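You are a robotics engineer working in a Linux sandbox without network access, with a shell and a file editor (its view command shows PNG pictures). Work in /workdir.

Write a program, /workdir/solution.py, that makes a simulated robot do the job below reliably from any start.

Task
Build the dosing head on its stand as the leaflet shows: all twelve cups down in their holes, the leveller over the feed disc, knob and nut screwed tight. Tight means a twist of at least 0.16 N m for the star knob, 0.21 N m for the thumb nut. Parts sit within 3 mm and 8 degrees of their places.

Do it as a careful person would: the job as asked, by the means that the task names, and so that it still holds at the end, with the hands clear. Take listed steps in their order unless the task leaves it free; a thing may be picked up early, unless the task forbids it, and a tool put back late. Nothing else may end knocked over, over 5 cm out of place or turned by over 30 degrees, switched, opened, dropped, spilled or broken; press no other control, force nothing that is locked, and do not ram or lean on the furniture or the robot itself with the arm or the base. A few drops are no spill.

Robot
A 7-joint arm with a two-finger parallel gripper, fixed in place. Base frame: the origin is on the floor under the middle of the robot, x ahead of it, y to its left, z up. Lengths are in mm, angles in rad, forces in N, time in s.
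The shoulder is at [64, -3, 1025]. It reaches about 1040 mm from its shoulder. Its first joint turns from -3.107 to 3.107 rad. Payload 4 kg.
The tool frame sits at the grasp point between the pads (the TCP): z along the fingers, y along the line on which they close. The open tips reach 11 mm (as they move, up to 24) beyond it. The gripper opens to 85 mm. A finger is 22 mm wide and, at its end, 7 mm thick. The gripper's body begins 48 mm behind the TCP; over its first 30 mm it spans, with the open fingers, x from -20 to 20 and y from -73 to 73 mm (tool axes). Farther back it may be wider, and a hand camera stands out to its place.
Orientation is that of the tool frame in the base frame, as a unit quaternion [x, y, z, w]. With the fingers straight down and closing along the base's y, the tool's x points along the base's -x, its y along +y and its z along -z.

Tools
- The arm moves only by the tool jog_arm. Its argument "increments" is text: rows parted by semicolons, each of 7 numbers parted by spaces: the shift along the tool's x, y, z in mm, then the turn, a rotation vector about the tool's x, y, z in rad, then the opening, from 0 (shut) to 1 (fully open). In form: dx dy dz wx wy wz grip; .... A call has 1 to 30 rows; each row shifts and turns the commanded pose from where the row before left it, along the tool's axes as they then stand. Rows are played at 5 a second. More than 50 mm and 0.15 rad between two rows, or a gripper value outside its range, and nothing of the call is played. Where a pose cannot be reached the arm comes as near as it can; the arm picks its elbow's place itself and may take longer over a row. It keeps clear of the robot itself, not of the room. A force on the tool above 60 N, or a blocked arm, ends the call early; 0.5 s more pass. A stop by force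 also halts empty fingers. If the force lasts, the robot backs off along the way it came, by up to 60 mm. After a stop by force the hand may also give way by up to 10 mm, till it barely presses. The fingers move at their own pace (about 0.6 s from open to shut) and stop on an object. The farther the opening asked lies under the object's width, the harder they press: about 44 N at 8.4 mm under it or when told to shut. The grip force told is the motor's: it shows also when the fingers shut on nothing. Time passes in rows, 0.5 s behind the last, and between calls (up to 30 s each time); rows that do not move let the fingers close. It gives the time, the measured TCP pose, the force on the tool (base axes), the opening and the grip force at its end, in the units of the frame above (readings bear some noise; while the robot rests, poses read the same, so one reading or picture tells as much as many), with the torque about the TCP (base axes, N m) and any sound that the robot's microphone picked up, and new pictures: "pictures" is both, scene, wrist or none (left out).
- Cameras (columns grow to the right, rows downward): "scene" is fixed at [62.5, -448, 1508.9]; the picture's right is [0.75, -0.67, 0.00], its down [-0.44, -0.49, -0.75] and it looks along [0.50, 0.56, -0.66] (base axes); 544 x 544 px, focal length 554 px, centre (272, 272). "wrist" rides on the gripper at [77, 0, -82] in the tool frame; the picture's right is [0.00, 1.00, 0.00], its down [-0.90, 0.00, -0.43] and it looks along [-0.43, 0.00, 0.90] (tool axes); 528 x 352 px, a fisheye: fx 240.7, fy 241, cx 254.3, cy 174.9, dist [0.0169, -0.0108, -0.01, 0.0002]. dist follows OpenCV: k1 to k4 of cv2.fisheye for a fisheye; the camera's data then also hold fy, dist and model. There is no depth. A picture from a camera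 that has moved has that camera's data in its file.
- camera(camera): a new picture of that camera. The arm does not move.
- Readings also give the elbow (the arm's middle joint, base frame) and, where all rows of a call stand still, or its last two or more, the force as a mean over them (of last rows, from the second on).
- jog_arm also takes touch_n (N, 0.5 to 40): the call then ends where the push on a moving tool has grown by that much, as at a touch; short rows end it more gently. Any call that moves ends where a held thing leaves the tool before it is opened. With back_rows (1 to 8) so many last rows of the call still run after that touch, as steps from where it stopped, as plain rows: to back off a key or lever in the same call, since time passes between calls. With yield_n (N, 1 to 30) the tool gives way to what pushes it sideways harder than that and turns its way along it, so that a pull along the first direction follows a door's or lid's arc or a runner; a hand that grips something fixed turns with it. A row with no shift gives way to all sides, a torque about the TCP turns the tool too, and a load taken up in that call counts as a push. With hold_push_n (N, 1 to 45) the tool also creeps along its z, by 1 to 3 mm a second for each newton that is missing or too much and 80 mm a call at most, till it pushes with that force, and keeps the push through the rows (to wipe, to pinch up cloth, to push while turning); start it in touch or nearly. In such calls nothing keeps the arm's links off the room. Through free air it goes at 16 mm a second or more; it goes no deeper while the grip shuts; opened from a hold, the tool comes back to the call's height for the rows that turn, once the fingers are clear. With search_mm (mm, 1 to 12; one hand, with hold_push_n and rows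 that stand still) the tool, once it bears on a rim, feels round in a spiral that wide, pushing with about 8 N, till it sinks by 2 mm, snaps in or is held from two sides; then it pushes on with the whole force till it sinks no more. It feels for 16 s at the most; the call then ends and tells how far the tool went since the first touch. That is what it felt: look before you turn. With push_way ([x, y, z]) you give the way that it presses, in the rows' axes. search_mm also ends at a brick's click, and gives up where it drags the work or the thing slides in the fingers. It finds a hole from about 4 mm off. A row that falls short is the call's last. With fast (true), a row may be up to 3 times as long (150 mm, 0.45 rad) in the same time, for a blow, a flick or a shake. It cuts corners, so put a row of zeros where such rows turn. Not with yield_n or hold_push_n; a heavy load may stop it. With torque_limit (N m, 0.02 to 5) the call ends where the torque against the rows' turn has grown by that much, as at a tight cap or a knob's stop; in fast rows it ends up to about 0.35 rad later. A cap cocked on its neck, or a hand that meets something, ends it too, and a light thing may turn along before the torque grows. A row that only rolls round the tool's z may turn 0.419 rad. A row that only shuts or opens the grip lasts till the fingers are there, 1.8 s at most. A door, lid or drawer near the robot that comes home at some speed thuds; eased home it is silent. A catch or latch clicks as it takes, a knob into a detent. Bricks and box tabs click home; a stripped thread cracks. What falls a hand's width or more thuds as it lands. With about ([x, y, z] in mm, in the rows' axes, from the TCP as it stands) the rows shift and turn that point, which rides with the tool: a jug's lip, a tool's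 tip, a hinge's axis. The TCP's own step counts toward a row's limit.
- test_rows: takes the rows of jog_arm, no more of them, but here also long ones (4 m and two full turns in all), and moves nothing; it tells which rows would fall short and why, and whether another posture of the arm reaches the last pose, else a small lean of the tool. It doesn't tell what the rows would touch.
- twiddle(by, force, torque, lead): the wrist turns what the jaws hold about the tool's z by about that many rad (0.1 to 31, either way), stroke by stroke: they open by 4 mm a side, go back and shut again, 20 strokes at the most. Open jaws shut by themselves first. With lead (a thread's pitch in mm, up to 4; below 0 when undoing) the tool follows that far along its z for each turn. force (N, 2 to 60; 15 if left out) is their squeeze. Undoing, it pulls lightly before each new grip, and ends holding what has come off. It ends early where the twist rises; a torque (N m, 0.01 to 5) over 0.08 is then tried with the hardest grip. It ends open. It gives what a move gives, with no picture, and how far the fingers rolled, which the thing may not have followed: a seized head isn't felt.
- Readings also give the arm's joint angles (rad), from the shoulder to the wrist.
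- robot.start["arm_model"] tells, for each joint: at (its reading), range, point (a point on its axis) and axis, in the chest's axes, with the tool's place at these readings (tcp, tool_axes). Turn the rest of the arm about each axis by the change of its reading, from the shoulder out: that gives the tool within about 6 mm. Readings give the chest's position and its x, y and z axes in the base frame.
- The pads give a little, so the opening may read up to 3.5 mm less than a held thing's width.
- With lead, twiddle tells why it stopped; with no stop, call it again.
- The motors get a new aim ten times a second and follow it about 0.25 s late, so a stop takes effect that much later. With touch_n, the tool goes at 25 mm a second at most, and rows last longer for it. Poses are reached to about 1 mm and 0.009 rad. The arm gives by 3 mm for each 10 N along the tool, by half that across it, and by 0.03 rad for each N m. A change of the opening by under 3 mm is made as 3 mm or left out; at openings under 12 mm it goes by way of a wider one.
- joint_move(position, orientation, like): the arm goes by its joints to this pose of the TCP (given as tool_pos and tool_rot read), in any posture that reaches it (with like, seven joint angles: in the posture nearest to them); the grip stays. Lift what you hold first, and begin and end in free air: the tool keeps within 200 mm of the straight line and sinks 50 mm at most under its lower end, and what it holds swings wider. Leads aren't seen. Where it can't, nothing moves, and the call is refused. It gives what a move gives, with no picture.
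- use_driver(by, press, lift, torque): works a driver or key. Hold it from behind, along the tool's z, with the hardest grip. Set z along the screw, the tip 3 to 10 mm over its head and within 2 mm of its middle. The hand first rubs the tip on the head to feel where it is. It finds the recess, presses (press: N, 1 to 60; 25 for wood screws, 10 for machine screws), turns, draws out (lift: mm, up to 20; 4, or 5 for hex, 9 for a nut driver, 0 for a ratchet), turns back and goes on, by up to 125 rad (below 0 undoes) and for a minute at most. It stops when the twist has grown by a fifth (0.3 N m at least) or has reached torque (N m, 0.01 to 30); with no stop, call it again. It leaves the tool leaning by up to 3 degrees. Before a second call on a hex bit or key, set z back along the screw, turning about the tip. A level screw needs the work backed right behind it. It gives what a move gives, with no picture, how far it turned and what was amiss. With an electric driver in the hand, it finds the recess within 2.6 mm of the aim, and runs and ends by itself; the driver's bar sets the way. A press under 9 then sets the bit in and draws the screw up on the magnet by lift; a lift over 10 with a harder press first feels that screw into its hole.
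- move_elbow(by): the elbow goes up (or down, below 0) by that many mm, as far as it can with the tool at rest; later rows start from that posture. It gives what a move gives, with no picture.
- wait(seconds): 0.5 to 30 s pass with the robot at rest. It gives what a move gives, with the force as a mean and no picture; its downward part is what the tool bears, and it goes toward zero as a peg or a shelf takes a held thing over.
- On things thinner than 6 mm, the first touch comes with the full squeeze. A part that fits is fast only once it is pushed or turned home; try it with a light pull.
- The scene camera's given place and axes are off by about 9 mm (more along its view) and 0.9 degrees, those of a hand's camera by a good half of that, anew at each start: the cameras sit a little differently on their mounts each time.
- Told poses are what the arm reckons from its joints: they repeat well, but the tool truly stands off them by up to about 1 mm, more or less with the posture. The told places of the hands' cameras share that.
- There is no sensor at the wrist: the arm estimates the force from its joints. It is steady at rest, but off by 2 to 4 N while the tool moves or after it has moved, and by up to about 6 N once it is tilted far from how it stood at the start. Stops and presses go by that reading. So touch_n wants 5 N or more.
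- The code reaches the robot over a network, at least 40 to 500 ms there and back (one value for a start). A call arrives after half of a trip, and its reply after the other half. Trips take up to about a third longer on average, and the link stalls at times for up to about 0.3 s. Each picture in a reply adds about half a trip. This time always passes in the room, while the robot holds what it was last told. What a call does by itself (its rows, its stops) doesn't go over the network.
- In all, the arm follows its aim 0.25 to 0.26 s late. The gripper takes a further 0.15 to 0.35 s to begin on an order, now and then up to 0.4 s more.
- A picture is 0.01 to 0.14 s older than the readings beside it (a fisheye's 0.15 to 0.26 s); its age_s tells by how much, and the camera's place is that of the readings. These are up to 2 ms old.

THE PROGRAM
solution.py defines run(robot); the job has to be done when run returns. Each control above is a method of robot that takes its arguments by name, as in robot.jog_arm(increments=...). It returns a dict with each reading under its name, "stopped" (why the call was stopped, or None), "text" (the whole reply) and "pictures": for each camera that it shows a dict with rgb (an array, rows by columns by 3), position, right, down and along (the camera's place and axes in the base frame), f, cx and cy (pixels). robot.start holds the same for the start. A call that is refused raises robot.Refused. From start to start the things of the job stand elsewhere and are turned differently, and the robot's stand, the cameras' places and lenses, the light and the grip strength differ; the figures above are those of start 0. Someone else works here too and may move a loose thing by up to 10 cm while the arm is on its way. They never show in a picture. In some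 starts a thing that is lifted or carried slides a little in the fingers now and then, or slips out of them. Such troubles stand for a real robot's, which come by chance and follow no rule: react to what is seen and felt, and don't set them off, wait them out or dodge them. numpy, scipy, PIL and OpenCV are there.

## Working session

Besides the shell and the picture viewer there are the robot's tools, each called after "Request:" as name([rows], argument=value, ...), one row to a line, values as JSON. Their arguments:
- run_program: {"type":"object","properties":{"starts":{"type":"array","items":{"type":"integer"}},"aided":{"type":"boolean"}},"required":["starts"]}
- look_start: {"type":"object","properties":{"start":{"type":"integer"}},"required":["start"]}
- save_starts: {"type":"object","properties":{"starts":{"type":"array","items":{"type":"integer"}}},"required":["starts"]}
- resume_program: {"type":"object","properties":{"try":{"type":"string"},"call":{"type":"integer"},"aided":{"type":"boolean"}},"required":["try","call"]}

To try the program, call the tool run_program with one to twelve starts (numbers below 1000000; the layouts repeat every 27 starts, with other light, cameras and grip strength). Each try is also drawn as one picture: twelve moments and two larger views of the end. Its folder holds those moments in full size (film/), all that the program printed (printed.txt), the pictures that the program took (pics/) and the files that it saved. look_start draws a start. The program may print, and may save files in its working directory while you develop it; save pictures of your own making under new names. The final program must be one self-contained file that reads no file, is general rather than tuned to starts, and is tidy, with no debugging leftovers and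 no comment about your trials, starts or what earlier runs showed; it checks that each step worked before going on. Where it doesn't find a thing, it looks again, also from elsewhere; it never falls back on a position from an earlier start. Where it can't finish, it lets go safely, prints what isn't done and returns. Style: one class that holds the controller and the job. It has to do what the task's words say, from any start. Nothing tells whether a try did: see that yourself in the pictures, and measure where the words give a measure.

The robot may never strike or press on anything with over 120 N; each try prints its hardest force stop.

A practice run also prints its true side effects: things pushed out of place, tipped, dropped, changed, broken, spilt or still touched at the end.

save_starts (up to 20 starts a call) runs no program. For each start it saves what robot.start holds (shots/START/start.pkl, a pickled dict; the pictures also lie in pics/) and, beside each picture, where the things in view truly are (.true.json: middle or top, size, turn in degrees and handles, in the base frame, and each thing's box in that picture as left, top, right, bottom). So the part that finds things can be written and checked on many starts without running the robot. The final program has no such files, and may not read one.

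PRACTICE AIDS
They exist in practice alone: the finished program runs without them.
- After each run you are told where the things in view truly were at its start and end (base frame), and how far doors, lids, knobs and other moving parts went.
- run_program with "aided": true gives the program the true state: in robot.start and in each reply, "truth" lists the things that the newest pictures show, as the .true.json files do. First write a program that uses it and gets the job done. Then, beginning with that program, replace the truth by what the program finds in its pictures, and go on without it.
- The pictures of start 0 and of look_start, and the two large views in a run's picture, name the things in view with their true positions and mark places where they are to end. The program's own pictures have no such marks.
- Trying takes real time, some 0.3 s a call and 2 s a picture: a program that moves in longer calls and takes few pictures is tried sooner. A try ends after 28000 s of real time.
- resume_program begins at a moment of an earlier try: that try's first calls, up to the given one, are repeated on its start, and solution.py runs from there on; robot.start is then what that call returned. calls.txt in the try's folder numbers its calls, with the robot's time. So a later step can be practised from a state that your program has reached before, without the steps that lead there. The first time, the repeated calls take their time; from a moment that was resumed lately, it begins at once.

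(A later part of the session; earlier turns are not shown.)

```bash
cd /workdir && cat src/c_hand.py src/d_vision.py
```

```text
# ---------------------------------------------------------------- hand and arm

UPPER_ARM, FOREARM, HAND_LENGTH = 420.8, 314.4, 309.5


def fingertip(opening):
    """How far the fingertips reach beyond the TCP."""
    return 24 - 57 + np.sqrt(57 ** 2 - (opening / 2 - 6) ** 2)


def hand_blocks(opening):
    """The hand in the tool frame, each block as two rectangles (x from, x to, y from, y to, z)."""
    y, z = opening / 2, fingertip(opening)
    finger = [((-11, 11, y, y + 7.5, z), (-11, 11, y, y + 7.5, z - 38)),
              ((-11, 11, y + 7, y + 12, z - 6), (-11, 11, y + 7, y + 15, z - 30)),
              ((-14, 14, y + 7, y + 16, z - 30), (-14, 14, y + 7, y + 29, z - 41)),
              ((-14, 14, y + 14, y + 29, z - 41), (-14, 14, 54, 73, -74)),
              ((-20, 20, y, y + 14, z - 37), (-20, 20, 6, 24, -81))]
    mirrored = [tuple((a, b, -d, -c, e) for a, b, c, d, e in block) for block in finger]
    return finger + mirrored + [((-20, 20, -22, 22, -48), (-24, 24, -44, 44, -82)),
                                ((-38, 38, -44, 44, -84), (-40, 40, -40, 40, -135)),
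                                ((-52, -28, -18, 18, -84), (-52, -28, -18, 18, -120)),
                                ((62, 102, -24, 24, -76), (66, 102, -24, 24, -115)),
                                ((-46, 86, -48, 48, -135), (-46, 86, -48, 48, -165)),
                                ((-46, 46, -46, 46, -165), (-46, 46, -46, 46, -340))]


def block_surface(block, step):
    low, high = np.array(block, float)
    size = np.maximum(low[[1, 3]] - low[[0, 2]], high[[1, 3]] - high[[0, 2]]).tolist() + [abs(high - low)[2:].max()]
    share = grid(*[np.linspace(0, 1, int(np.ceil(s / step)) + 1) for s in size])
    share = share[((share == 0) | (share == 1)).any(1)]
    x0, x1, y0, y1, z = (low + share[:, 2:] * (high - low)).T
    return np.stack([x0 + share[:, 0] * (x1 - x0), y0 + share[:, 1] * (y1 - y0), z], 1)


def hand_cloud(opening):
    return np.vstack([block_surface(b, 5.5 if b[0][4] > -60 else 13.0) for b in hand_blocks(opening)])


def attitude(heading, lean):
    return upright((0, 0, 0), heading) @ frame(turn=(0, -lean, 0)) @ np.diag([1.0, -1.0, -1.0, 1.0])


def heading_of(tools):
    return np.arctan2(tools[..., 0, 1], -tools[..., 1, 1])


def tilt_of(tool):
    """The turn about a level axis that takes the fingers from straight down to where they point."""
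    axis = np.cross(tool[:3, 2], UP)
    return axis * lean_of(tool) / (np.linalg.norm(axis) + 1e-9)


def lean_of(tool):
    return np.arccos(np.clip(-tool[2, 2], -1, 1))


def wrist_of(tools):
    return tools[..., :3, 3] - HAND_LENGTH * tools[..., :3, 2]


def grasp(grip, heading, lean):
    """The tool's pose in the frame of the part that it holds. A leaning hand grips near its pads' low corner."""
    aside = np.clip(10 * np.sin(lean), -6, 6)
    tips = max(grip.tips, grip.floor + 2 + (11 - abs(aside)) * abs(np.sin(lean)))
    return frame((grip.x, 0, tips)) @ attitude(heading, lean) @ frame((aside, 0, -fingertip(grip.width)))


def strain(shoulder, tools):
    """How awkward tool poses are for the arm with its elbow up: 0 when easy, 100 or more when unfit."""
    wrist, fingers = wrist_of(tools) - shoulder, tools[..., :3, 2]
    reach, bearing = np.linalg.norm(wrist, axis=-1), np.arctan2(wrist[..., 1], wrist[..., 0])
    slope = np.arcsin(wrist[..., 2] / reach) - np.arccos(
        np.clip((FOREARM ** 2 + reach ** 2 - UPPER_ARM ** 2) / (2 * FOREARM * reach), -1, 1))
    outward, aside = (fingers * unit(bearing)).sum(-1), (fingers * unit(bearing + np.pi / 2)).sum(-1)
    straight = outward * np.cos(slope) + fingers[..., 2] * np.sin(slope)
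    bend = outward * np.sin(slope) - fingers[..., 2] * np.cos(slope) + 0.5 * abs(aside)
    roll = abs(wrap(heading_of(tools) - bearing))
    unfit = (reach > 727) | (reach < 258) | (straight < -0.35) | (bend < 0.12) | (roll > 2.6)
    return (100.0 * unfit + (np.maximum(0, 0.5 - bend) / 0.15) ** 2 + (np.maximum(0, reach - 690) / 22) ** 2
            + 0.2 * roll ** 2)


# ---------------------------------------------------------------- seeing

MOUNT_SPREAD = (5, 5, 10, 0.01, 0.01, 0.01)     # how far the wrist camera may be off its told pose


def tool_pose(reply):
    return frame(reply['tool_pos'], Rotation.from_quat(reply['tool_rot']).as_rotvec())


def make_view(reply, mount):
    """The wrist picture of a reply, ready for measuring. mount corrects the camera's told pose."""
    picture = reply['pictures']['wrist']
    axes = np.array([picture['right'], picture['down'], picture['along']], float).T
    view = SimpleNamespace(
        told=frame(picture['position'], Rotation.from_matrix(axes).as_rotvec()), tool=tool_pose(reply),
        opening=reply['grip_width'], focal=np.array([picture['f'], picture['fy']]),
        centre=np.array([picture['cx'], picture['cy']]), lens=[*picture['dist'][::-1], 1.0],
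        image=cv2.GaussianBlur(picture['rgb'].astype(np.float32), (0, 0), 0.6))
    view.field = edge_field(view.image, 3.0)
    remount(view, mount)
    return view


def remount(view, mount):
    """Sets the camera's pose and marks the pixels that show the room rather than the hand."""
    view.camera = view.told @ mount
    rows, columns = np.indices(view.image.shape[:2])
    view.clear = (np.hypot(columns - view.centre[0], rows - view.centre[1]) < 0.96 * view.focal[0]).astype(np.float32)
    hand = [apply(view.tool, block_surface(block, 12.0)) for block in hand_blocks(view.opening)[:11]]
    view.clear = cv2.erode(without(view, hand).clear, np.ones((5, 5), np.uint8), borderValue=0)
    view.level = np.median(view.image[view.clear > 0].mean(-1))


def without(view, bodies):
    """The view less the pixels that these convex bodies cover."""
    view = SimpleNamespace(**{**vars(view), 'clear': view.clear.copy()})
    for points in bodies:
        pixels = project(view, points)
        if np.linalg.norm(pixels - view.centre, axis=1).min() < 1.2 * view.focal[0]:
            cv2.fillConvexPoly(view.clear, cv2.convexHull(np.round(pixels).astype(np.int32)), 0)
    return view


def project(view, points, camera=None):
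    camera = view.camera if camera is None else camera
    local = (points - camera[:3, 3]) @ camera[:3, :3]
    off_axis = np.hypot(local[..., 0], local[..., 1]) + 1e-9
    angle = np.arctan2(off_axis, local[..., 2])
    scale = angle * np.polyval(view.lens, np.minimum(angle, 1.1) ** 2) / off_axis
    return local[..., :2] * scale[..., None] * view.focal + view.centre


def sample(image, pixels, method=cv2.INTER_LINEAR):
    flat = pixels.reshape(-1, pixels.shape[-2], 2).astype(np.float32)
    return cv2.remap(image, flat, None, method).reshape(pixels.shape[:-1] + image.shape[2:])


def edge_field(image, noise):
    """For each pixel, twice the angle of its edge's normal, as a vector that is 1 long on clear edges."""
    gx, gy = (cv2.Sobel(image, cv2.CV_32F, *order, scale=1 / 8) for order in ((1, 0), (0, 1)))
    xx, yy, xy = (gx * gx).sum(-1), (gy * gy).sum(-1), (gx * gy).sum(-1)
    return np.stack([xx - yy, 2 * xy], -1) / (xx + yy + noise ** 2)[..., None]


def doubled(tangents):
    """What edge_field shows on edges that run along these unit tangents."""
    x, y = tangents[..., 0], tangents[..., 1]
    return np.stack([y * y - x * x, -2 * x * y], -1)


def tint(rgb):
    """log(red / green) and log(blue / green), which a shadow hardly changes."""
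    return np.log((rgb[..., ::2] + 8) / (rgb[..., 1:2] + 8))


def likeness(view, kind, rgb):
    """How well colours of this picture suit the kind, from 0 to 1."""
    red, blue, spread, darkest, brightest = kind.colour
    light = (rgb.mean(-1) + 8) / (view.level + 8)
    off = ((tint(rgb) - (red, blue)) ** 2).sum(-1) / spread ** 2
    off += (np.log(light / np.clip(light, darkest, brightest)) / 0.15) ** 2
    return np.exp(-0.5 * off)


def edge_pixels(view, edges, poses):
    """Pixels and unit tangents of a thing's edges, for one pose or a stack of them."""
    turned = np.swapaxes(poses[..., :3, :3], -1, -2)
    points = edges[:, :3] @ turned + poses[..., None, :3, 3]
    pixels = project(view, points)
    tangents = project(view, points + 0.1 * edges[:, 3:] @ turned) - pixels
    return pixels, tangents / (np.linalg.norm(tangents, axis=-1, keepdims=True) + 1e-12)


def support(views, kind, poses):
    """How well the pictures' edges bear out each of these poses, from about 0 to 1."""
    poses = np.array(poses).reshape(-1, 4, 4)
    total, count = np.zeros(len(poses)), np.zeros(len(poses))
    for view in views:
        edges = outline(kind, poses[len(poses) // 2], view.camera[:3, 3])
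        pixels, tangents = edge_pixels(view, edges, poses)
        clear = sample(view.clear, pixels)
        total += ((sample(view.field, pixels) * doubled(tangents)).sum(-1) * clear).sum(1)
        count += np.maximum(clear.sum(1), 0.4 * len(edges))
    return total / count


def nudge(kind, pose, change):
    """The pose shifted and turned in its own axes, about the middle of the thing's top face."""
    return pose @ frame(UP * kind.face + change[:3], change[3:6]) @ frame(-UP * kind.face)


def match_edges(view, kind, pose, reach):
    """Looks across each edge of the thing for the picture's edge: points, pixels, normals and weights."""
    edges = outline(kind, pose, view.camera[:3, 3])
    pixels, tangents = edge_pixels(view, edges, pose)
    normals = tangents[:, ::-1] * (1, -1)
    offsets = np.arange(-reach - 0.75, reach + 0.8, 0.25)
    across = pixels[:, None] + offsets[:, None] * normals[:, None]
    profile = sum(sample(view.image, across + side * tangents[:, None], cv2.INTER_CUBIC) for side in (-1, 0, 1)) / 3
    slope = np.linalg.norm(profile[:, 4:] - profile[:, :-4], axis=2)
    before, middle, after, offsets = slope[:, :-2], slope[:, 1:-1], slope[:, 2:], offsets[3:-3]
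    merit = np.sqrt(middle) * (middle >= before) * (middle > after) * np.exp(-0.7 * (offsets / reach) ** 2)
    best = np.arange(len(edges)), merit.argmax(1)
    vertex = (before - after)[best] / np.minimum((before - 2 * middle + after)[best], -1e-6) / 8
    found = pixels + (offsets[best[1]] + vertex)[:, None] * normals
    weights = np.clip((middle[best] - 3) / 15, 0, 1) * (merit[best] > 0) * (sample(view.clear, pixels) > 0.99)
    return edges[:, :3], found, normals, weights


def fit(views, kind, pose, spread, reaches=(3.5, 2.5, 1.5, 1.5), mount=None):
    """Fits a thing's edges to the pictures and returns its pose.

    spread tells how far the pose may be off along and about its own axes. Given a mount and six more
    numbers for it, the camera's mounting is fitted as well and returned with the pose.
    """
    with_mount = mount is not None
    spread = np.array(spread, float)
    free = np.flatnonzero(spread)
    change = np.zeros(len(spread))

    def errors(change, matches):
        placed = nudge(kind, pose, change)
        cameras = [view.told @ mount @ frame(change[6:9], change[9:]) if with_mount else None for view in views]
        return np.concatenate([((project(view, apply(placed, points), camera) - found) * normals).sum(1)
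                               for view, camera, (points, found, normals, _) in zip(views, cameras, matches)])

    for reach in reaches:
        for view in views if with_mount else ():
            view.camera = view.told @ mount @ frame(change[6:9], change[9:])
        matches = [match_edges(view, kind, nudge(kind, pose, change), reach) for view in views]
        trust = np.concatenate([match[3] for match in matches])
        error = errors(change, matches)
        slopes = np.stack([(errors(change + 0.01 * np.diag(spread)[i], matches) - error) / 0.01 for i in free], 1)
        step = np.zeros(len(free))
        for scale in (reach, reach / 2, reach / 4, reach / 4):
            weighted = slopes.T * trust / (1 + ((error + slopes @ step) / scale) ** 2)
            step = -np.linalg.solve(weighted @ slopes + np.eye(len(free)), weighted @ error + change[free] / spread[free])
        change[free] += step * spread[free]
    pose = nudge(kind, pose, change)
    return (pose, mount @ frame(change[6:9], change[9:])) if with_mount else pose


def best_of(views, kind, poses):
    return poses[int(np.argmax(support(views, kind, poses)))]


def locate(view, kind, pose):
    """The pose of an upright thing that is known to within a few mm, and how well the picture bears it out."""
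    shifts = grid(np.arange(-3, 3.1, 0.75), np.arange(-3, 3.1, 0.75), [0])
    pose = fit([view], kind, best_of([view], kind, [shifted(pose, shift) for shift in shifts]), upright_spread(kind, 1.0))
    return pose, support([view], kind, pose)[0]


def overhead(views, xs, ys, z, measure):
    """The pictures laid on the level z: the mean of the three layers that measure(view, rgb) gives, and the cover."""
    total, cover = (np.zeros((len(ys), len(xs), depth), np.float32) for depth in (3, 1))
    for view in views:
        eye = view.camera[:3, 3]
        span = 1.15 * (eye[2] - z)
        columns, rows = np.flatnonzero(abs(xs - eye[0]) < span), np.flatnonzero(abs(ys - eye[1]) < span)
        if min(len(columns), len(rows)) < 8:
            continue
        window = np.s_[rows[0]:rows[-1] + 1, columns[0]:columns[-1] + 1]
        x, y = np.meshgrid(xs[columns], ys[rows])
        pixels = project(view, np.stack([x, y, np.full_like(x, z)], -1))
        weight = sample(view.clear, pixels) * np.maximum(0, 1 - ((x - eye[0]) ** 2 + (y - eye[1]) ** 2) / span ** 2)
        total[window] += measure(view, sample(view.image, pixels)) * weight[..., None]
        cover[window] += weight[..., None]
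    return total / (cover + 0.03), cover[..., 0]


def stamp(points, values, cell):
    """A kernel that takes the mean of values times the map, over these points round its middle."""
    half = int(abs(points[:, :2]).max() / cell) + 2
    kernel = np.zeros((2 * half + 1, 2 * half + 1), np.float32)
    index = np.round(points[:, :2] / cell).astype(int) + half
    np.add.at(kernel, (index[:, 1], index[:, 0]), values / len(points))
    return kernel


def candidates(views, kind, low, high, bench, limit, cell=1.5, turns=None):
    """The likeliest upright poses of a kind between two corners of the bench, as (score, pose)."""
    xs, ys = (np.arange(a - kind.radius, b + kind.radius, cell) for a, b in zip(low, high))
    field = overhead(views, xs, ys, bench + kind.face,
                     lambda view, rgb: np.dstack([edge_field(rgb, 4.0), likeness(view, kind, rgb)]))[0]
    like = field[..., 2]
    edges = kind.edges[kind.edges[:, 2] == kind.face]
    score, yaws = np.zeros_like(like), np.zeros_like(like)
    for yaw in np.arange(*(turns or (0, kind.period)), 4.0 / kind.radius) if kind.period else [0.0]:
        turn = upright((0, 0, 0), yaw)
        points, marks = apply(turn, edges[:, :3]), doubled(apply(turn, edges[:, 3:]))
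        shape = sum(cv2.filter2D(field[..., i], -1, stamp(points, marks[:, i], cell)) for i in (0, 1))
        merit = shape * (0.25 + 0.75 * cv2.filter2D(like, -1, stamp(apply(turn, kind.patch), 1.0, cell)))
        yaws[merit > score] = yaw
        score = np.maximum(score, merit)
    rows, columns = np.nonzero((score == cv2.dilate(score, np.ones((15, 15), np.uint8))) & (score > 0.1))
    found = [(float(score[r, c]), upright((xs[c], ys[r], bench), yaws[r, c])) for r, c in zip(rows, columns)]
    return sorted(found, key=lambda item: -item[0])[:limit]


def calibrate(near, far, pose):
    """The stand's pose and, roughly, the camera's mounting, from near views of the stand and farther ones."""
    pose, mount = fit(near, BASE_DISC, pose, [10, 10, 0, 0, 0, 0, *MOUNT_SPREAD], (16, 10, 6, 3, 2), np.eye(4))
    pose = best_of(near, STAND, [upright(pose[:3, 3], yaw) for yaw in np.arange(0, TURN, 0.01)])
    for view in near + far:
        remount(view, mount)
    return fit(near + far, STAND, pose, [10, 10, 0, 0, 0, 0.05, *MOUNT_SPREAD], (2.5, 2, 1.5, 1.5), mount)


def sight(views, things):
    """Each clear sight of a thing on the bench, as the camera's ray to the middle of its top face."""
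    sightings = []
    for view, thing in itertools.product(views, things):
        if thing.kind is thing.kind.part is not LEVELLER and on_bench(thing) and shows(view, thing):
            pose = fit([view], thing.kind, thing.pose, upright_spread(thing.kind), (2.5, 1.5, 1.5))
            if support([view], thing.kind, pose)[0] > 0.55:
                ray = apply(np.linalg.inv(view.camera) @ pose, UP * thing.kind.face)
                sightings.append(SimpleNamespace(told=view.told, ray=ray, thing=thing))
    return sightings


def refine_mount(sightings):
    """The camera's mounting under which all sightings of each thing agree best."""
    told, rays = np.array([s.told for s in sightings]), np.array([s.ray for s in sightings])
    heights = np.array([BENCH + s.thing.kind.face for s in sightings])
    noise = 0.2 + np.linalg.norm(rays, axis=1) / 600
    shares = np.array([[one.thing is other.thing for one in sightings] for other in sightings]) / noise ** 2
    shares /= shares.sum(1, keepdims=True)

    def errors(change):
        cameras = told @ frame(*(change * MOUNT_SPREAD).reshape(2, 3))
        ways = np.einsum('nij,nj->ni', cameras[:, :3, :3], rays)
        points = cameras[:, :2, 3] + ways[:, :2] * ((heights - cameras[:, 2, 3]) / ways[:, 2])[:, None]
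        return np.concatenate([((points - shares @ points) / noise[:, None]).ravel(), change])

    return frame(*(least_squares(errors, np.zeros(6), loss='soft_l1').x * MOUNT_SPREAD).reshape(2, 3))


def detect(views, kinds, low, high, bench, cell=1.5):
    """The upright things of these kinds between two corners of the bench, the surest first."""
    found = [(score + (kind.radius > 70), kind, pose) for kind, count in kinds
             for score, pose in candidates(views, kind, low, high, bench, count + 5, cell) if score > 0.42]
    things, counts = [], {kind.name: count for kind, count in kinds}
    for score, kind, pose in sorted(found, key=lambda item: -item[0]):
        thing = make_thing(kind, pose, score)
        if counts[kind.name] and not any(overlap(thing, other) for other in things):
            counts[kind.name] -= 1
            near = sorted(views, key=lambda view: gap(view.camera, pose))[:5]
            thing.pose = fit(near, kind, pose, upright_spread(kind), (2, 1.5, 1.5))
            things.append(thing)
    return things


def settle(views, kind, point):
    """The thing of this kind, with its middle near a point, that the pictures bear out best."""
    shifts = grid(np.arange(-10.5, 11, 1.5), np.arange(-10.5, 11, 1.5), [0])
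    tries = []
    for yaw in np.arange(0, kind.period or 0.01, 3 / kind.radius):
        poses = stack(kind, yaw, point + shifts)
        scores = support(views, kind, poses)
        tries.append((scores.max(), poses[scores.argmax()]))
    poses = [pose for _, pose in sorted(tries, key=lambda item: -item[0])[:4]]
    poses += [fit(views, kind, pose, upright_spread(kind, 1.0), (2, 1.5)) for pose in poses]
    return max((make_thing(kind, pose, support(views, kind, pose)[0]) for pose in poses), key=lambda thing: thing.score)


def stack(kind, yaw, points):
    """Poses that have the middle of the thing's footprint at each of these points."""
    poses = np.repeat([upright((0, 0, 0), yaw) @ frame(-middle_of(kind))], len(points), axis=0)
    poses[:, :3, 3] += points
    return poses


def perched(views, kinds, tiles):
    """Things of these kinds that the pictures may bear out, resting near any of the points in these tiles."""
    soft = [SimpleNamespace(**{**vars(view), 'field': cv2.GaussianBlur(view.field, (0, 0), 1.2)}) for view in views]
    tries = []
    for kind, tile in itertools.product(kinds, tiles):
        if 0.2 < kind.body[2, 2] < 0.9:     # so steep a slant needs a hole in a disc
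            points = np.vstack([tile[tile[:, 2] > BENCH + 30] - UP * depth for depth in (1, 6, 11, 16)])
        else:
            points = np.vstack([tile - UP, tile + 3 * UP])
        for yaw in np.arange(0, kind.period or 0.01, 9 / kind.radius) if len(points) else ():
            poses = stack(kind, yaw, points)
            scores = support(soft, kind, poses)
            tries.append(make_thing(kind, poses[scores.argmax()], scores.max()))
    things = sorted(tries, key=lambda thing: -thing.score * (0.3 + 0.7 * colouring(views, thing)))[:60]
    for thing in things:
        middle = middle_of(thing.kind) + UP * thing.kind.height / 2
        pose = fit(views, thing.kind, thing.pose, [2, 2, 1.5, 0.1, 0.1, 0.1 * bool(thing.kind.period)])
        thing.note = round(float(thing.score), 2), round(float(np.arccos(min(pose[2, 2], 1))), 2), support(views, thing.kind, pose).round(2)  #DEV
        thing.pose = upright(apply(pose, middle), yaw_of(pose)) @ frame(-middle)
        thing.score = support(views, thing.kind, pose)[0] * pose[2, 2] ** 2 * (0.3 + 0.7 * colouring(views, thing))
    return things


def colouring(views, thing):
    """How well the thing's colour shows where it would be, from 0 to 1."""
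    total = count = 0.0
    for view in views:
        pixels = project(view, 0.8 * apply(thing.pose, thing.kind.patch) + 0.2 * centre_of(thing))
        clear = sample(view.clear, pixels)
        total += (clear * likeness(view, thing.kind, sample(view.image, pixels))).sum()
        count += clear.sum()
    return total / (count + 3)


def strays(views, part, low, high, cell=2.0):
    """Points where a small thing differs in tint from the bench, first those whose colour suits the part."""
    xs, ys = (np.arange(a, b, cell) for a, b in zip(low, high))
    layers, cover = overhead(views, xs, ys, BENCH + 14, lambda view, rgb: np.dstack([tint(rgb), likeness(view, part, rgb)]))
    tints, seen = layers[..., :2] * (1 + 0.03 / np.maximum(cover, 0.1))[..., None], cover > 0.1
    if not seen.any():
        return []
    tints = np.clip(128 + 250 * (tints - np.median(tints[seen], axis=0)) * seen[..., None], 0, 255).astype(np.uint8)
    off = np.linalg.norm([tints[..., i] - cv2.medianBlur(tints[..., i].copy(), 51).astype(float) for i in (0, 1)], axis=0)
    off = np.clip(off / 20 - 0.25, 0, 1) * seen
    area, suited = (cv2.GaussianBlur(layer, (0, 0), 10 / cell) for layer in (off, off * layers[..., 2]))
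    merit = 0.25 * area + 0.75 * suited
    peaks = np.argwhere((merit == cv2.dilate(merit, np.ones((21, 21), np.uint8))) & (merit > 0.05))
    peaks = sorted(map(tuple, peaks), key=lambda peak: -merit[peak])
    return [np.array([xs[column], ys[row], BENCH]) for row, column in peaks]


def upright_spread(kind, spread=2.0):
    """How a thing that stands upright may be off."""
    return [spread, spread, 0, 0, 0, 0.05 if kind.period else 0]


def overlap(one, other):
    return any(np.hypot(a[0] - b[0], a[1] - b[1]) < a[3] + b[3] - 5 for a in columns_of(one) for b in columns_of(other))


def shows(view, thing):
    """Whether the thing's top would lie plainly in this view."""
    points = apply(thing.pose, thing.kind.patch)
    steep = gap(view.camera, thing.pose) < 0.8 * (view.camera[2, 3] - points[0, 2])
    return steep and sample(view.clear, project(view, points)).mean() > 0.9

def _distinct(found):  #DEV
    out = []  #DEV
    for s, t in sorted(found, key=lambda i: -i[0]):  #DEV
        if len(out) < 3 and not any(o.kind is t.kind and gap(o.pose, t.pose) < 15 for _, o in out): out.append((s, t))  #DEV
    return out  #DEV
```

```bash
cd /workdir && sed -n 1,430p src/e_job.py
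```

```text
# ---------------------------------------------------------------- the controller and the job

class DosingHeadJob:
    """Finds the parts with the wrist camera and fits them one by one. A setback raises RuntimeError."""

    MAP_REACH = 1200        # the height maps have a cell for each mm this far round the shoulder
    TRAVEL_HEIGHT = 136     # over the bench, clear of the stand
    CARRY_HEIGHTS = (64, 82, 102, TRAVEL_HEIGHT)    # the first is clear of any loose part
    TWIST = 0.45            # N m, for knob and nut
    THREAD_PITCH = 1.25
    SET_DOWN_DROP = 3.0     # how far over the bench a part may be let go
    LEANS = sorted(np.arange(-7, 12) / 10, key=abs)

    def __init__(self, robot):
        self.robot = robot
        self.reply = robot.start
        self.aim, self.doubt = tool_pose(robot.start), 1.0
        self.opening = FULL_OPENING
        joints = np.array(robot.start['arm_model']['point'])
        self.shoulder = np.array(robot.start['chest position']) + (joints[0, 0], joints[0, 1], joints[1, 2])
        self.mount = np.eye(4)
        self.stand = self.leaflet = self.work_area = None
        self.loose, self.built = [], []
        self.held = None
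        self.lost = []          # (part, where it was last, the kinds as which it may have come to rest)
        self.letdowns = []      # where a thing was not as expected, since the last part was fitted
        self.sightings, self.axes = [], []
        self.steps, self.faults = list(STEPS), []

    # ------------------------------------------------------------ moving

    @property
    def tool(self):
        return tool_pose(self.reply)

    def take(self, reply, aim=None, way=0.0):
        """Keeps a reply, and weighs its pose against the commanded one, from which the next rows count."""
        self.reply = reply
        if aim is None or reply['stopped']:
            self.aim, self.doubt = self.tool, 1.0
            return
        doubt = self.doubt + 0.02 + (0.003 * way) ** 2
        off = np.linalg.inv(aim) @ self.tool
        gain = doubt / (doubt + 0.15) if np.linalg.norm(off[:3, 3]) < 3 else 1.0
        self.aim = aim @ frame(gain * off[:3, 3], gain * Rotation.from_matrix(off[:3, :3]).as_rotvec())
        self.doubt = doubt * (1 - gain)

    def follow(self, path, still=0, pictures='none', **options):
        """Takes the tool through these poses in straight lines. Returns False if it was stopped."""
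        poses = [self.aim]
        for goal in path:
            start = poses[-1]
            step = np.linalg.inv(start) @ goal
            shift, turn = step[:3, 3], Rotation.from_matrix(step[:3, :3]).as_rotvec()
            count = int(max(np.linalg.norm(shift) / 45, np.linalg.norm(turn) / 0.135)) + 1
            poses += [start @ frame(shift * i / count, turn * i / count) for i in range(1, count + 1)]
        poses += [poses[-1]] * still
        for first in range(0, len(poses) - 1, 30):
            part = poses[first:first + 31]
            steps = [np.linalg.inv(a) @ b for a, b in zip(part, part[1:])]
            rows = [[*s[:3, 3], *Rotation.from_matrix(s[:3, :3]).as_rotvec(), self.opening / FULL_OPENING] for s in steps]
            text = '; '.join(' '.join(f'{value:.5f}' for value in row) for row in rows)
            last = first + 31 >= len(poses)
            reply = self.robot.jog_arm(increments=text, pictures=pictures if last else 'none', **options)
            self.take(reply, part[-1], sum(np.linalg.norm(s[:3, 3]) for s in steps))
            self.check_grip()
            if reply['stopped']:
                return False
        return True

    def move(self, path, **options):
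        """A move that has to arrive."""
        for rest, allowed in ((path, 3), (path[-1:], 8)):
            if not self.follow(rest, **options):
                break
            if np.linalg.norm(self.tool[:3, 3] - path[-1][:3, 3]) < allowed:
                return
        raise RuntimeError(f'the arm did not arrive ({self.reply["stopped"]})')

    def lower(self, goal, touch=7):
        """Goes down to the goal or to a touch. Returns how far above the goal the tool stays."""
        for _ in range(2):
            before = self.tool[2, 3]
            if self.follow([goal], touch_n=touch) or before - self.tool[2, 3] < 2 or self.tool[2, 3] - goal[2, 3] < 2.5:
                break
        return self.tool[2, 3] - goal[2, 3]

    def set_opening(self, opening, **options):
        self.opening = float(np.clip(opening, 0, FULL_OPENING))
        self.follow([], still=3, **options)

    def check_grip(self):
        if self.held and self.reply['grip_width'] < self.held.grip.width - 8:
            kind, self.held = self.held.kind, None
            self.lost.append((kind.part, self.tool[:3, 3], rests_of(kind.part)))
            raise RuntimeError(f'the {kind.part.name} slipped out of the fingers')

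    def look(self):
        """A wrist picture. As it is older than its readings, the arm first comes to rest."""
        self.take(self.robot.wait(seconds=0.5), self.aim)
        self.check_grip()
        return make_view({**self.reply, 'pictures': self.robot.camera(camera='wrist')['pictures']}, self.mount)

    def cloud(self):
        """Points of the hand and of what it holds, in the tool frame."""
        if not self.held:
            return hand_cloud(max(self.opening, self.reply['grip_width']))
        return np.vstack([hand_cloud(self.held.grip.width), apply(self.held.pose, body_points(self.held.kind))])

    @staticmethod
    def aloft(tools, cloud, height=TRAVEL_HEIGHT):
        """Tool poses raised until the whole cloud is that high over the bench."""
        tools = np.array(tools)
        lowest = (tools[..., 2, :3] @ cloud.T).min(-1) + tools[..., 2, 3]
        tools[..., 2, 3] += np.maximum(0, BENCH + height - lowest)
        return tools

    def rise(self, goal):
        if goal[2, 3] > self.aim[2, 3] + 3:
            self.move([goal])

    def route(self, ends, inward, easing):
        """Poses from one end to the other. Midway the wrist is drawn inward and the lean is eased."""
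        wrists, tilts = wrist_of(ends) - self.shoulder, np.array([tilt_of(end) for end in ends])
        headings = np.array([heading_of(frame(turn=-tilt) @ end) for tilt, end in zip(tilts, ends)])
        untwisted = np.arctan2(wrists[:, 1], wrists[:, 0]) + (self.reply['joint angles'][6], 0.0)
        headings = untwisted + wrap(headings - untwisted)
        turning = np.hypot(headings[1] - headings[0], np.linalg.norm(tilts[1] - tilts[0]))
        count = int(max(np.linalg.norm(wrists[1] - wrists[0]) / 38, turning / 0.11)) + 1
        nearest = min(380, *np.linalg.norm(wrists[:, :2], axis=1))
        path = []
        for share in np.arange(count + 1) / count:
            blend, middle = np.array([1 - share, share]), np.sin(np.pi * share)
            wrist = blend @ wrists
            radius = np.linalg.norm(wrist[:2])
            wrist[:2] *= max(nearest, radius - inward * middle) / radius
            tool = frame(turn=blend @ tilts * (1 - easing * middle)) @ attitude(blend @ headings, 0)
            path.append(shifted(tool, self.shoulder + wrist + HAND_LENGTH * tool[:3, 2]))
        return path

    def travel(self, goal):
        """Rises, and goes to the goal or to the pose over it. A part is carried over the bench and not needlessly high."""
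        cloud, relief = self.cloud(), self.relief(12)
        routes = []
        for height, inward, easing in grid(self.CARRY_HEIGHTS[0 if self.held else -1:], (0, 50, 110, 190), (0, 0.6)):
            path = self.aloft(self.route(self.aloft([self.aim, goal], cloud, height), inward, easing), cloud, height)
            room = self.headroom(relief, path[1:], cloud).min()
            cost = 100 * max(0, 12 - room) + strain(self.shoulder, path).mean() + height / 100 + inward / 100 + easing
            if self.held:
                cost += max(0, -min(self.depth_in_area(tool[:3, 3]) for tool in path)) / 10
            routes.append((cost, room, path))
        cost, room, path = min(routes, key=lambda item: item[0])
        if self.held: log('route', round(cost, 1), round(room), (path[0] - self.aim)[2, 3].round(), len(path))  #DEV
        if room < 0:
            raise RuntimeError('there is no clear way for the hand')
        self.rise(path[0])
        self.move(path[1:])

    def unwind(self):
        """Takes the arm, by its joints, into the posture with the elbow up and the wrist untwisted."""
        self.rise(self.aloft(self.aim, self.cloud()))
        for radius, height, turn in grid((420, 500), (360, 440), (0, 0.4, -0.4)):
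            bearing = self.bearing(self.tool[:3, 3]) + turn
            position = self.shoulder * (1, 1, 0) + radius * unit(bearing) + UP * (BENCH + height)
            orientation = Rotation.from_matrix(attitude(bearing, 0)[:3, :3]).as_quat()
            try:
                self.take(self.robot.joint_move(position=position.tolist(), orientation=orientation.tolist(),
                                                like=[bearing, 0.3, 0.0, 1.4, 0.0, 1.4, 0.0]))
            except self.robot.Refused as refusal:
                log('refused', refusal)  #DEV
                continue
            log('unwound', self.reply['tool_pos'], self.reply['joint angles'])  #DEV
            if abs(self.reply['joint angles'][2]) < 0.8:
                return
        raise RuntimeError('the arm could not be brought into its working posture')

    # ------------------------------------------------------------ the map of the bench

    def relief(self, margin, but=None):
        """A height map of all that is known to stand on the bench, each thing widened by the margin."""
        heights = np.full((2 * self.MAP_REACH,) * 2, BENCH, np.float32)
        corner = self.shoulder[:2] - self.MAP_REACH

        def slab(pose, x0, x1, half_width, top):
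            corners = [(x0 - margin, half_width + margin, 0), (x1 + margin, half_width + margin, 0)]
            corners = np.array(corners + [(x, -y, 0) for x, y, _ in corners[::-1]])
            cv2.fillConvexPoly(heights, np.round(apply(pose, corners)[:, :2] - corner).astype(np.int32), BENCH + top)

        things = [t for t in [self.stand] + self.built + self.loose if t and t is not but]
        columns = [column for thing in things for column in columns_of(thing)]
        if self.stand:
            slab(self.stand.pose, PLATE[1][0], *PLATE[0], 10)
            columns += [(x, y, 0, 4.5, BENCH + 13) for x, y, _ in apply(self.stand.pose, np.array(SCREWS))]
        if but:
            columns += [c for c, own in zip(columns_of(but), but.kind.bulk) if own[3] < but.kind.height]
        for x, y, inner, outer, top in sorted(columns, key=lambda column: column[4]):
            centre = tuple(int(round(c)) for c in (x, y) - corner)
            radius, band = ((inner + outer) / 2, int(outer - inner + 2 * margin)) if inner else (outer + margin, -1)
            cv2.circle(heights, centre, int(round(radius)), float(top), band)
        if self.leaflet is not None:
            for share in np.arange(0.03, 1.0, 0.03):
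                slab(self.leaflet, (share - 0.03) * LEAFLET_DEPTH, LEAFLET_DEPTH + 60, LEAFLET_WIDTH / 2 + 8,
                     share * LEAFLET_HEIGHT)
        return heights

    def headroom(self, relief, tools, cloud):
        """For each tool pose, how far each point of the cloud is above the relief."""
        points = cloud @ np.swapaxes(tools[..., :3, :3], -1, -2) + tools[..., None, :3, 3]
        cells = np.clip(points[..., :2] - self.shoulder[:2] + self.MAP_REACH + 0.5, 0, len(relief) - 1).astype(int)
        return points[..., 2] - relief[cells[..., 1], cells[..., 0]]

    def depth_in_area(self, point):
        """How far a point lies within the part of the bench on which the things were laid out."""
        return cv2.pointPolygonTest(self.work_area, (point[0], point[1]), True)

    def bench_only(self, view):
        """The view less the stand, what is built on it, and the leaflet."""
        bodies = [apply(self.stand.pose, np.array([(x, y, 10.0) for x, y in PLATE]))]
        for thing in [self.stand] + self.built:
            bodies += [np.vstack([circle(outer, z, (x, y, 0))[:, :3] for z in (thing.pose[2, 3], top)])
                       for x, y, _, outer, top in columns_of(thing)]
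        if self.leaflet is not None:
            for up, along in grid(range(8), range(12)):
                share, y = (grid((up, up + 1), (along, along + 1)) / (8, 12)).T
                bodies.append(apply(self.leaflet, np.stack(
                    [share * LEAFLET_DEPTH, (y - 0.5) * LEAFLET_WIDTH, share * LEAFLET_HEIGHT], 1)))
        return without(view, bodies)

    def update_map(self, views, middle, reach, cell=1.5):
        """Brings the list of loose things up to date within reach of a point."""
        views = [self.bench_only(view) for view in views]
        wanted = [(kind, sum(step.kind is kind for step in self.steps)) for kind, _ in COUNTS]
        seen = detect(views, [w for w in wanted if w[1]], middle[:2] - reach, middle[:2] + reach, BENCH, cell)
        log('seen', [(t.kind.name, t.pose[:2, 3].round(1).tolist(), round(t.score, 2)) for t in seen])  #DEV
        for thing in [thing for thing in self.loose if thing.kind is thing.kind.part and on_bench(thing)]:
            same = [s for s in seen if s.kind is thing.kind and gap(s.pose, thing.pose) < 10]
            showing = [view for view in views if shows(view, thing)]
            if same:
                seen = [s for s in seen if s is not same[0]]
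                if showing or gap(thing.pose, frame(middle)) < 10:
                    thing.pose, thing.score = same[0].pose, max(thing.score, same[0].score)
            elif showing and abs(thing.pose[:2, 3] - middle[:2]).max() < reach:
                if max(locate(view, thing.kind, thing.pose)[1] for view in showing) < 0.45:
                    self.forget(thing)
        self.loose += [s for s in seen if not any(overlap(s, thing) for thing in self.loose)]

    def learn_mount(self, views, things):
        """Refines the camera's mounting by what these views show of these things."""
        self.sightings += sight(views, things)
        if len(self.sightings) > 20:
            self.mount = refine_mount(self.sightings)
            for view in views:
                remount(view, self.mount)

    def forget(self, thing, rests=()):
        log('forget', thing.kind.name, thing.pose[:2, 3].round())  #DEV
        self.loose = [other for other in self.loose if other is not thing]
        self.lost.append((thing.kind.part, centre_of(thing), rests))
        self.letdowns.append(centre_of(thing))

    def credence(self, thing):
        """How likely a find is at its place: not at all inside a loose thing, and less where one came to nothing."""
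        centre = centre_of(thing)
        columns = [column for other in self.loose for column in columns_of(other)]
        if any(np.linalg.norm(centre[:2] - column[:2]) < column[3] + 8 for column in columns):
            return 0.0
        return 0.75 ** sum(np.linalg.norm(centre - point) < 15 for point in self.letdowns)

    def recognise(self, views, rests, middle, reach):
        """Adds to the map the unknown thing within reach of a point that best suits one of these kinds."""
        known = [apply(thing.pose, 1.1 * body_points(thing.kind)) for thing in self.loose]
        views = [without(self.bench_only(view), known) for view in views]
        part, low, high = rests[0].part, middle[:2] - reach, middle[:2] + reach
        blots = strays(views, part, low, high)
        places = [middle] + [blot for blot in blots if self.depth_in_area(blot) > -50][:6]
        places += [blot for blot in blots if self.depth_in_area(blot) <= -50][:5]
        places += [apply(pose, middle_of(part)) for _, pose in candidates(views, part, low, high, BENCH, 3, 2.0)]
        found = []
        for point in places:
            near = sorted(views, key=lambda view: gap(view.camera, frame(point)))[:4]
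            thing = max((settle(near, kind, point) for kind in rests), key=lambda thing: thing.score)
            likely = 1 - 0.2 * np.linalg.norm((point - middle)[:2]) / reach - 0.15 * (self.depth_in_area(point) < -50)
            thing.note = round(float(thing.score), 2), round(float(colouring(near, thing)), 2)  #DEV
            found.append((thing.score * likely * self.credence(thing) * (0.3 + 0.7 * colouring(near, thing)), thing))
        score, thing = max(found, key=lambda item: item[0], default=(0, None))
        log('recognise', [(t.kind.name, t.pose[:2, 3].round().tolist(), round(float(s), 2), t.note) for s, t in _distinct(found)], thing and truth_of(self, thing.kind.part, thing.pose @ thing.kind.body))  #DEV
        if score > 0.3:
            self.loose.append(make_thing(thing.kind, thing.pose))

    def search_stand(self, part, least=0.38, turn=0.0):
        """Looks for a fallen part on the stand. One that fell right into its place counts as fitted."""
        step, relief, centre = self.steps[0], self.relief(0), self.stand.pose[:3, 3]
        views = [self.look_from(self.vantage(centre, side + turn)) for side in (0.0, 1.6, -1.6)]
        tiles = []
        for x, y in grid(range(-93, 120, 24), range(-84, 84, 24)):
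            points = apply(self.stand.pose, grid(np.arange(x, x + 24, 3), np.arange(y, y + 24, 3), [0]))
            points[:, 2] -= self.headroom(relief, np.eye(4), points)
            tiles.append(points[np.linalg.norm((points - centre)[:, :2], axis=1) > 27])
        found = perched(views, rests_of(part) + [kind for kind in SLANTS if kind.part is part], tiles)
        homes = self.homes(step) if step.kind is part else []
        found += perched(views, [part], [home[:3, 3] + grid([0], [0], range(step.entry - step.foot)) for home in homes])
        for thing in found:
            thing.score *= self.credence(thing)
        thing = max(found, key=lambda thing: thing.score, default=None)
        log('perched', [(t.kind.name, (t.pose[:3, 3] - centre).round().tolist(), round(float(s), 2), t.note) for s, t in _distinct([(t.score, t) for t in found])], thing and truth_of(self, thing.kind.part, thing.pose @ thing.kind.body))  #DEV
        if thing is None or thing.score < least:
            return
        if thing.kind is part and any(np.linalg.norm((thing.pose - home)[:3, 3]) < 3 for home in homes):
            self.built.append(make_thing(part, min(homes, key=lambda home: gap(home, thing.pose))))
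            self.steps.pop(0)
            raise RuntimeError(f'the {part.name} fell into its place')
        self.loose.append(make_thing(thing.kind, thing.pose))

    def bearing(self, point):
        return np.arctan2(point[1] - self.shoulder[1], point[0] - self.shoulder[0])

    def eye_at(self, point, heading, lean):
        """The tool pose that puts the camera at this point."""
        camera = np.linalg.inv(tool_pose(self.robot.start)) @ frame(self.robot.start['pictures']['wrist']['position'])
        return shifted(attitude(heading, lean) @ frame(-camera[:3, 3]), point)

    def look_from(self, tool):
        self.travel(tool)
        return self.look()

    def sweep(self, shift=0.0):
        """Pictures of all the bench within reach, from two arcs round the robot."""
        self.opening = FULL_OPENING
        arcs = [(450, 320, 0.1, np.arange(1.2, -0.9, -0.4)), (690, 330, 0.4, np.arange(-0.65, 1.2, 0.35))]
        tools = [self.eye_at(self.shoulder * (1, 1, 0) + radius * unit(bearing) + UP * (BENCH + height), bearing, lean)
                 for radius, height, lean, bearings in arcs for bearing in bearings + shift]
        relief = self.relief(15)
        return [self.look_from(tool) for tool in tools if self.headroom(relief, tool, self.cloud()).min() > 10]

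    def survey(self):
        """Finds the stand, the leaflet and the parts, and measures the camera's mounting on the way."""
        self.unwind()
        middle = self.shoulder + (480, 150, 0)
        views = []
        for shift in (0.0, 0.18):
            views += self.sweep(shift)
            found = candidates(views, BASE_DISC, middle[:2] - 700, middle[:2] + 700, BENCH, 1, cell=3.0)
            log('stand', found)  #DEV
            if found and found[0][0] > 0.35:
                break
        else:
            raise RuntimeError('the stand was not found')
        rough = found[0][1]
        bearing = self.bearing(rough[:3, 3])
        near = []
        for turn, lean, aside, height in ((0, 0.44, 0, 270), (1.5, 0, 80, 260), (2.4, 0, 50, 260), (-1.5, 0, 80, 260)):
            point = rough[:3, 3] + aside * unit(bearing + turn) + UP * height
            near.append(self.look_from(self.eye_at(point, bearing + turn, lean)))
        pose, self.mount = calibrate(near, [view for view in views if gap(view.camera, rough) < 350], rough)
        views += near
        for view in views:
            remount(view, self.mount)
        log('calibrated', pose[:3, 3], yaw_of(pose), self.mount[:3, 3], support(near, STAND, pose))  #DEV
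        if support(near, STAND, pose)[0] < 0.4:
            raise RuntimeError('the stand could not be measured')
        self.stand = make_thing(STAND, pose)
        behind = pose[:2, 3] + 170 * unit(bearing)[:2]
        found = candidates(views, LEAFLET_FOOT, behind - 200, behind + 200, BENCH, 1, 3.0, (bearing - 1, bearing + 1))
        log('leaflet', [(s, p[:2, 3], np.degrees(yaw_of(p))) for s, p in found])  #DEV
        self.leaflet = found[0][1] if found and found[0][0] > 0.3 else None
        self.update_map(views, middle, 700, cell=2.0)
        self.learn_mount(views, self.loose)
        self.stand.pose = fit(near, STAND, pose, upright_spread(STAND)[:5] + [0.01])
        log('mount', len(self.sightings), self.mount[:3, 3], self.stand.pose[:2, 3])  #DEV
        self.work_area = cv2.convexHull(np.array([t.pose[:2, 3] for t in self.loose + [self.stand]], np.float32))

    def vantage(self, point, turn=0.0):
        """An easy tool pose from which the camera has this point well in view."""
        bearing, cloud = self.bearing(point), hand_cloud(FULL_OPENING)
        choices = grid(np.arange(-2.2, 2.3, 0.2), np.arange(0, 0.8, 0.1), (0, 50, 100, 150))
        tools = np.array([self.eye_at(point + (100 - 200 * lean) * unit(bearing + h) - back * unit(bearing) + UP * 280,
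                                      bearing + h, lean) for h, lean, back in choices])
        tools = self.aloft(tools, cloud)
        costs = strain(self.shoulder, tools) + 2 * abs(choices[:, 0] - turn) + choices[:, 2] / 30
        costs += 1000 * (self.headroom(self.relief(15), tools, cloud[::3]).min(-1) < 10)
        return tools[costs.argmin()]

    def known(self, part):
        """The loose things that are taken for this part, the surest first, and how many of them are still needed."""
        things = sorted((thing for thing in self.loose if thing.kind.part is part), key=lambda thing: -thing.score)
        return things, sum(step.kind is part for step in self.steps)

    def short_of(self, part):
        things, needed = self.known(part)
        return len(things) < needed

    def seek(self, part, spot, rests):
        """Looks from side after side round the last place of a part that was moved or, given its rests, has fallen."""
        self.opening = FULL_OPENING
        spot, views = np.array([*spot[:2], BENCH]), []
        for turn in (0.0, 1.6, -1.6):
            if not rests and not self.short_of(part):
                return
            views.append(self.look_from(self.vantage(spot, turn)))
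            if not rests:
                self.update_map(views, spot, 220)
        if rests or (rests_of(part) and self.short_of(part)):
            self.recognise(views, rests or rests_of(part), spot, 260)
            self.update_map(views, spot, 220)
        if self.short_of(part) and gap(frame(spot), self.stand.pose) < 280:
            self.search_stand(part)

    def find(self, part):
        """The thing to take next as this part. Lost things are looked for first; if none is known, all the bench."""
        middle = self.shoulder * (1, 1, 0) + (480, 150, BENCH)
        for shift in (0.0, 0.18, None):
            while self.lost:
                self.seek(*self.lost.pop())
            things, needed = self.known(part)
            if things:
                return max(things[:needed], key=lambda thing: (
                    thing.kind is not part, not on_bench(thing), gap(thing.pose, frame(self.shoulder))))
            if shift is not None:
                views = self.sweep(shift)
                self.update_map(views, middle, 700, cell=2.0)
                if rests_of(part) and self.short_of(part):
                    self.recognise(views, rests_of(part), middle, 700)
                if self.short_of(part):
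                    self.search_stand(part, least=0.3, turn=0.4 - 4 * shift)
        raise RuntimeError(f'no {part.name} was found')

    # ------------------------------------------------------------ choosing how to hold

    def latest(self, kind):
```

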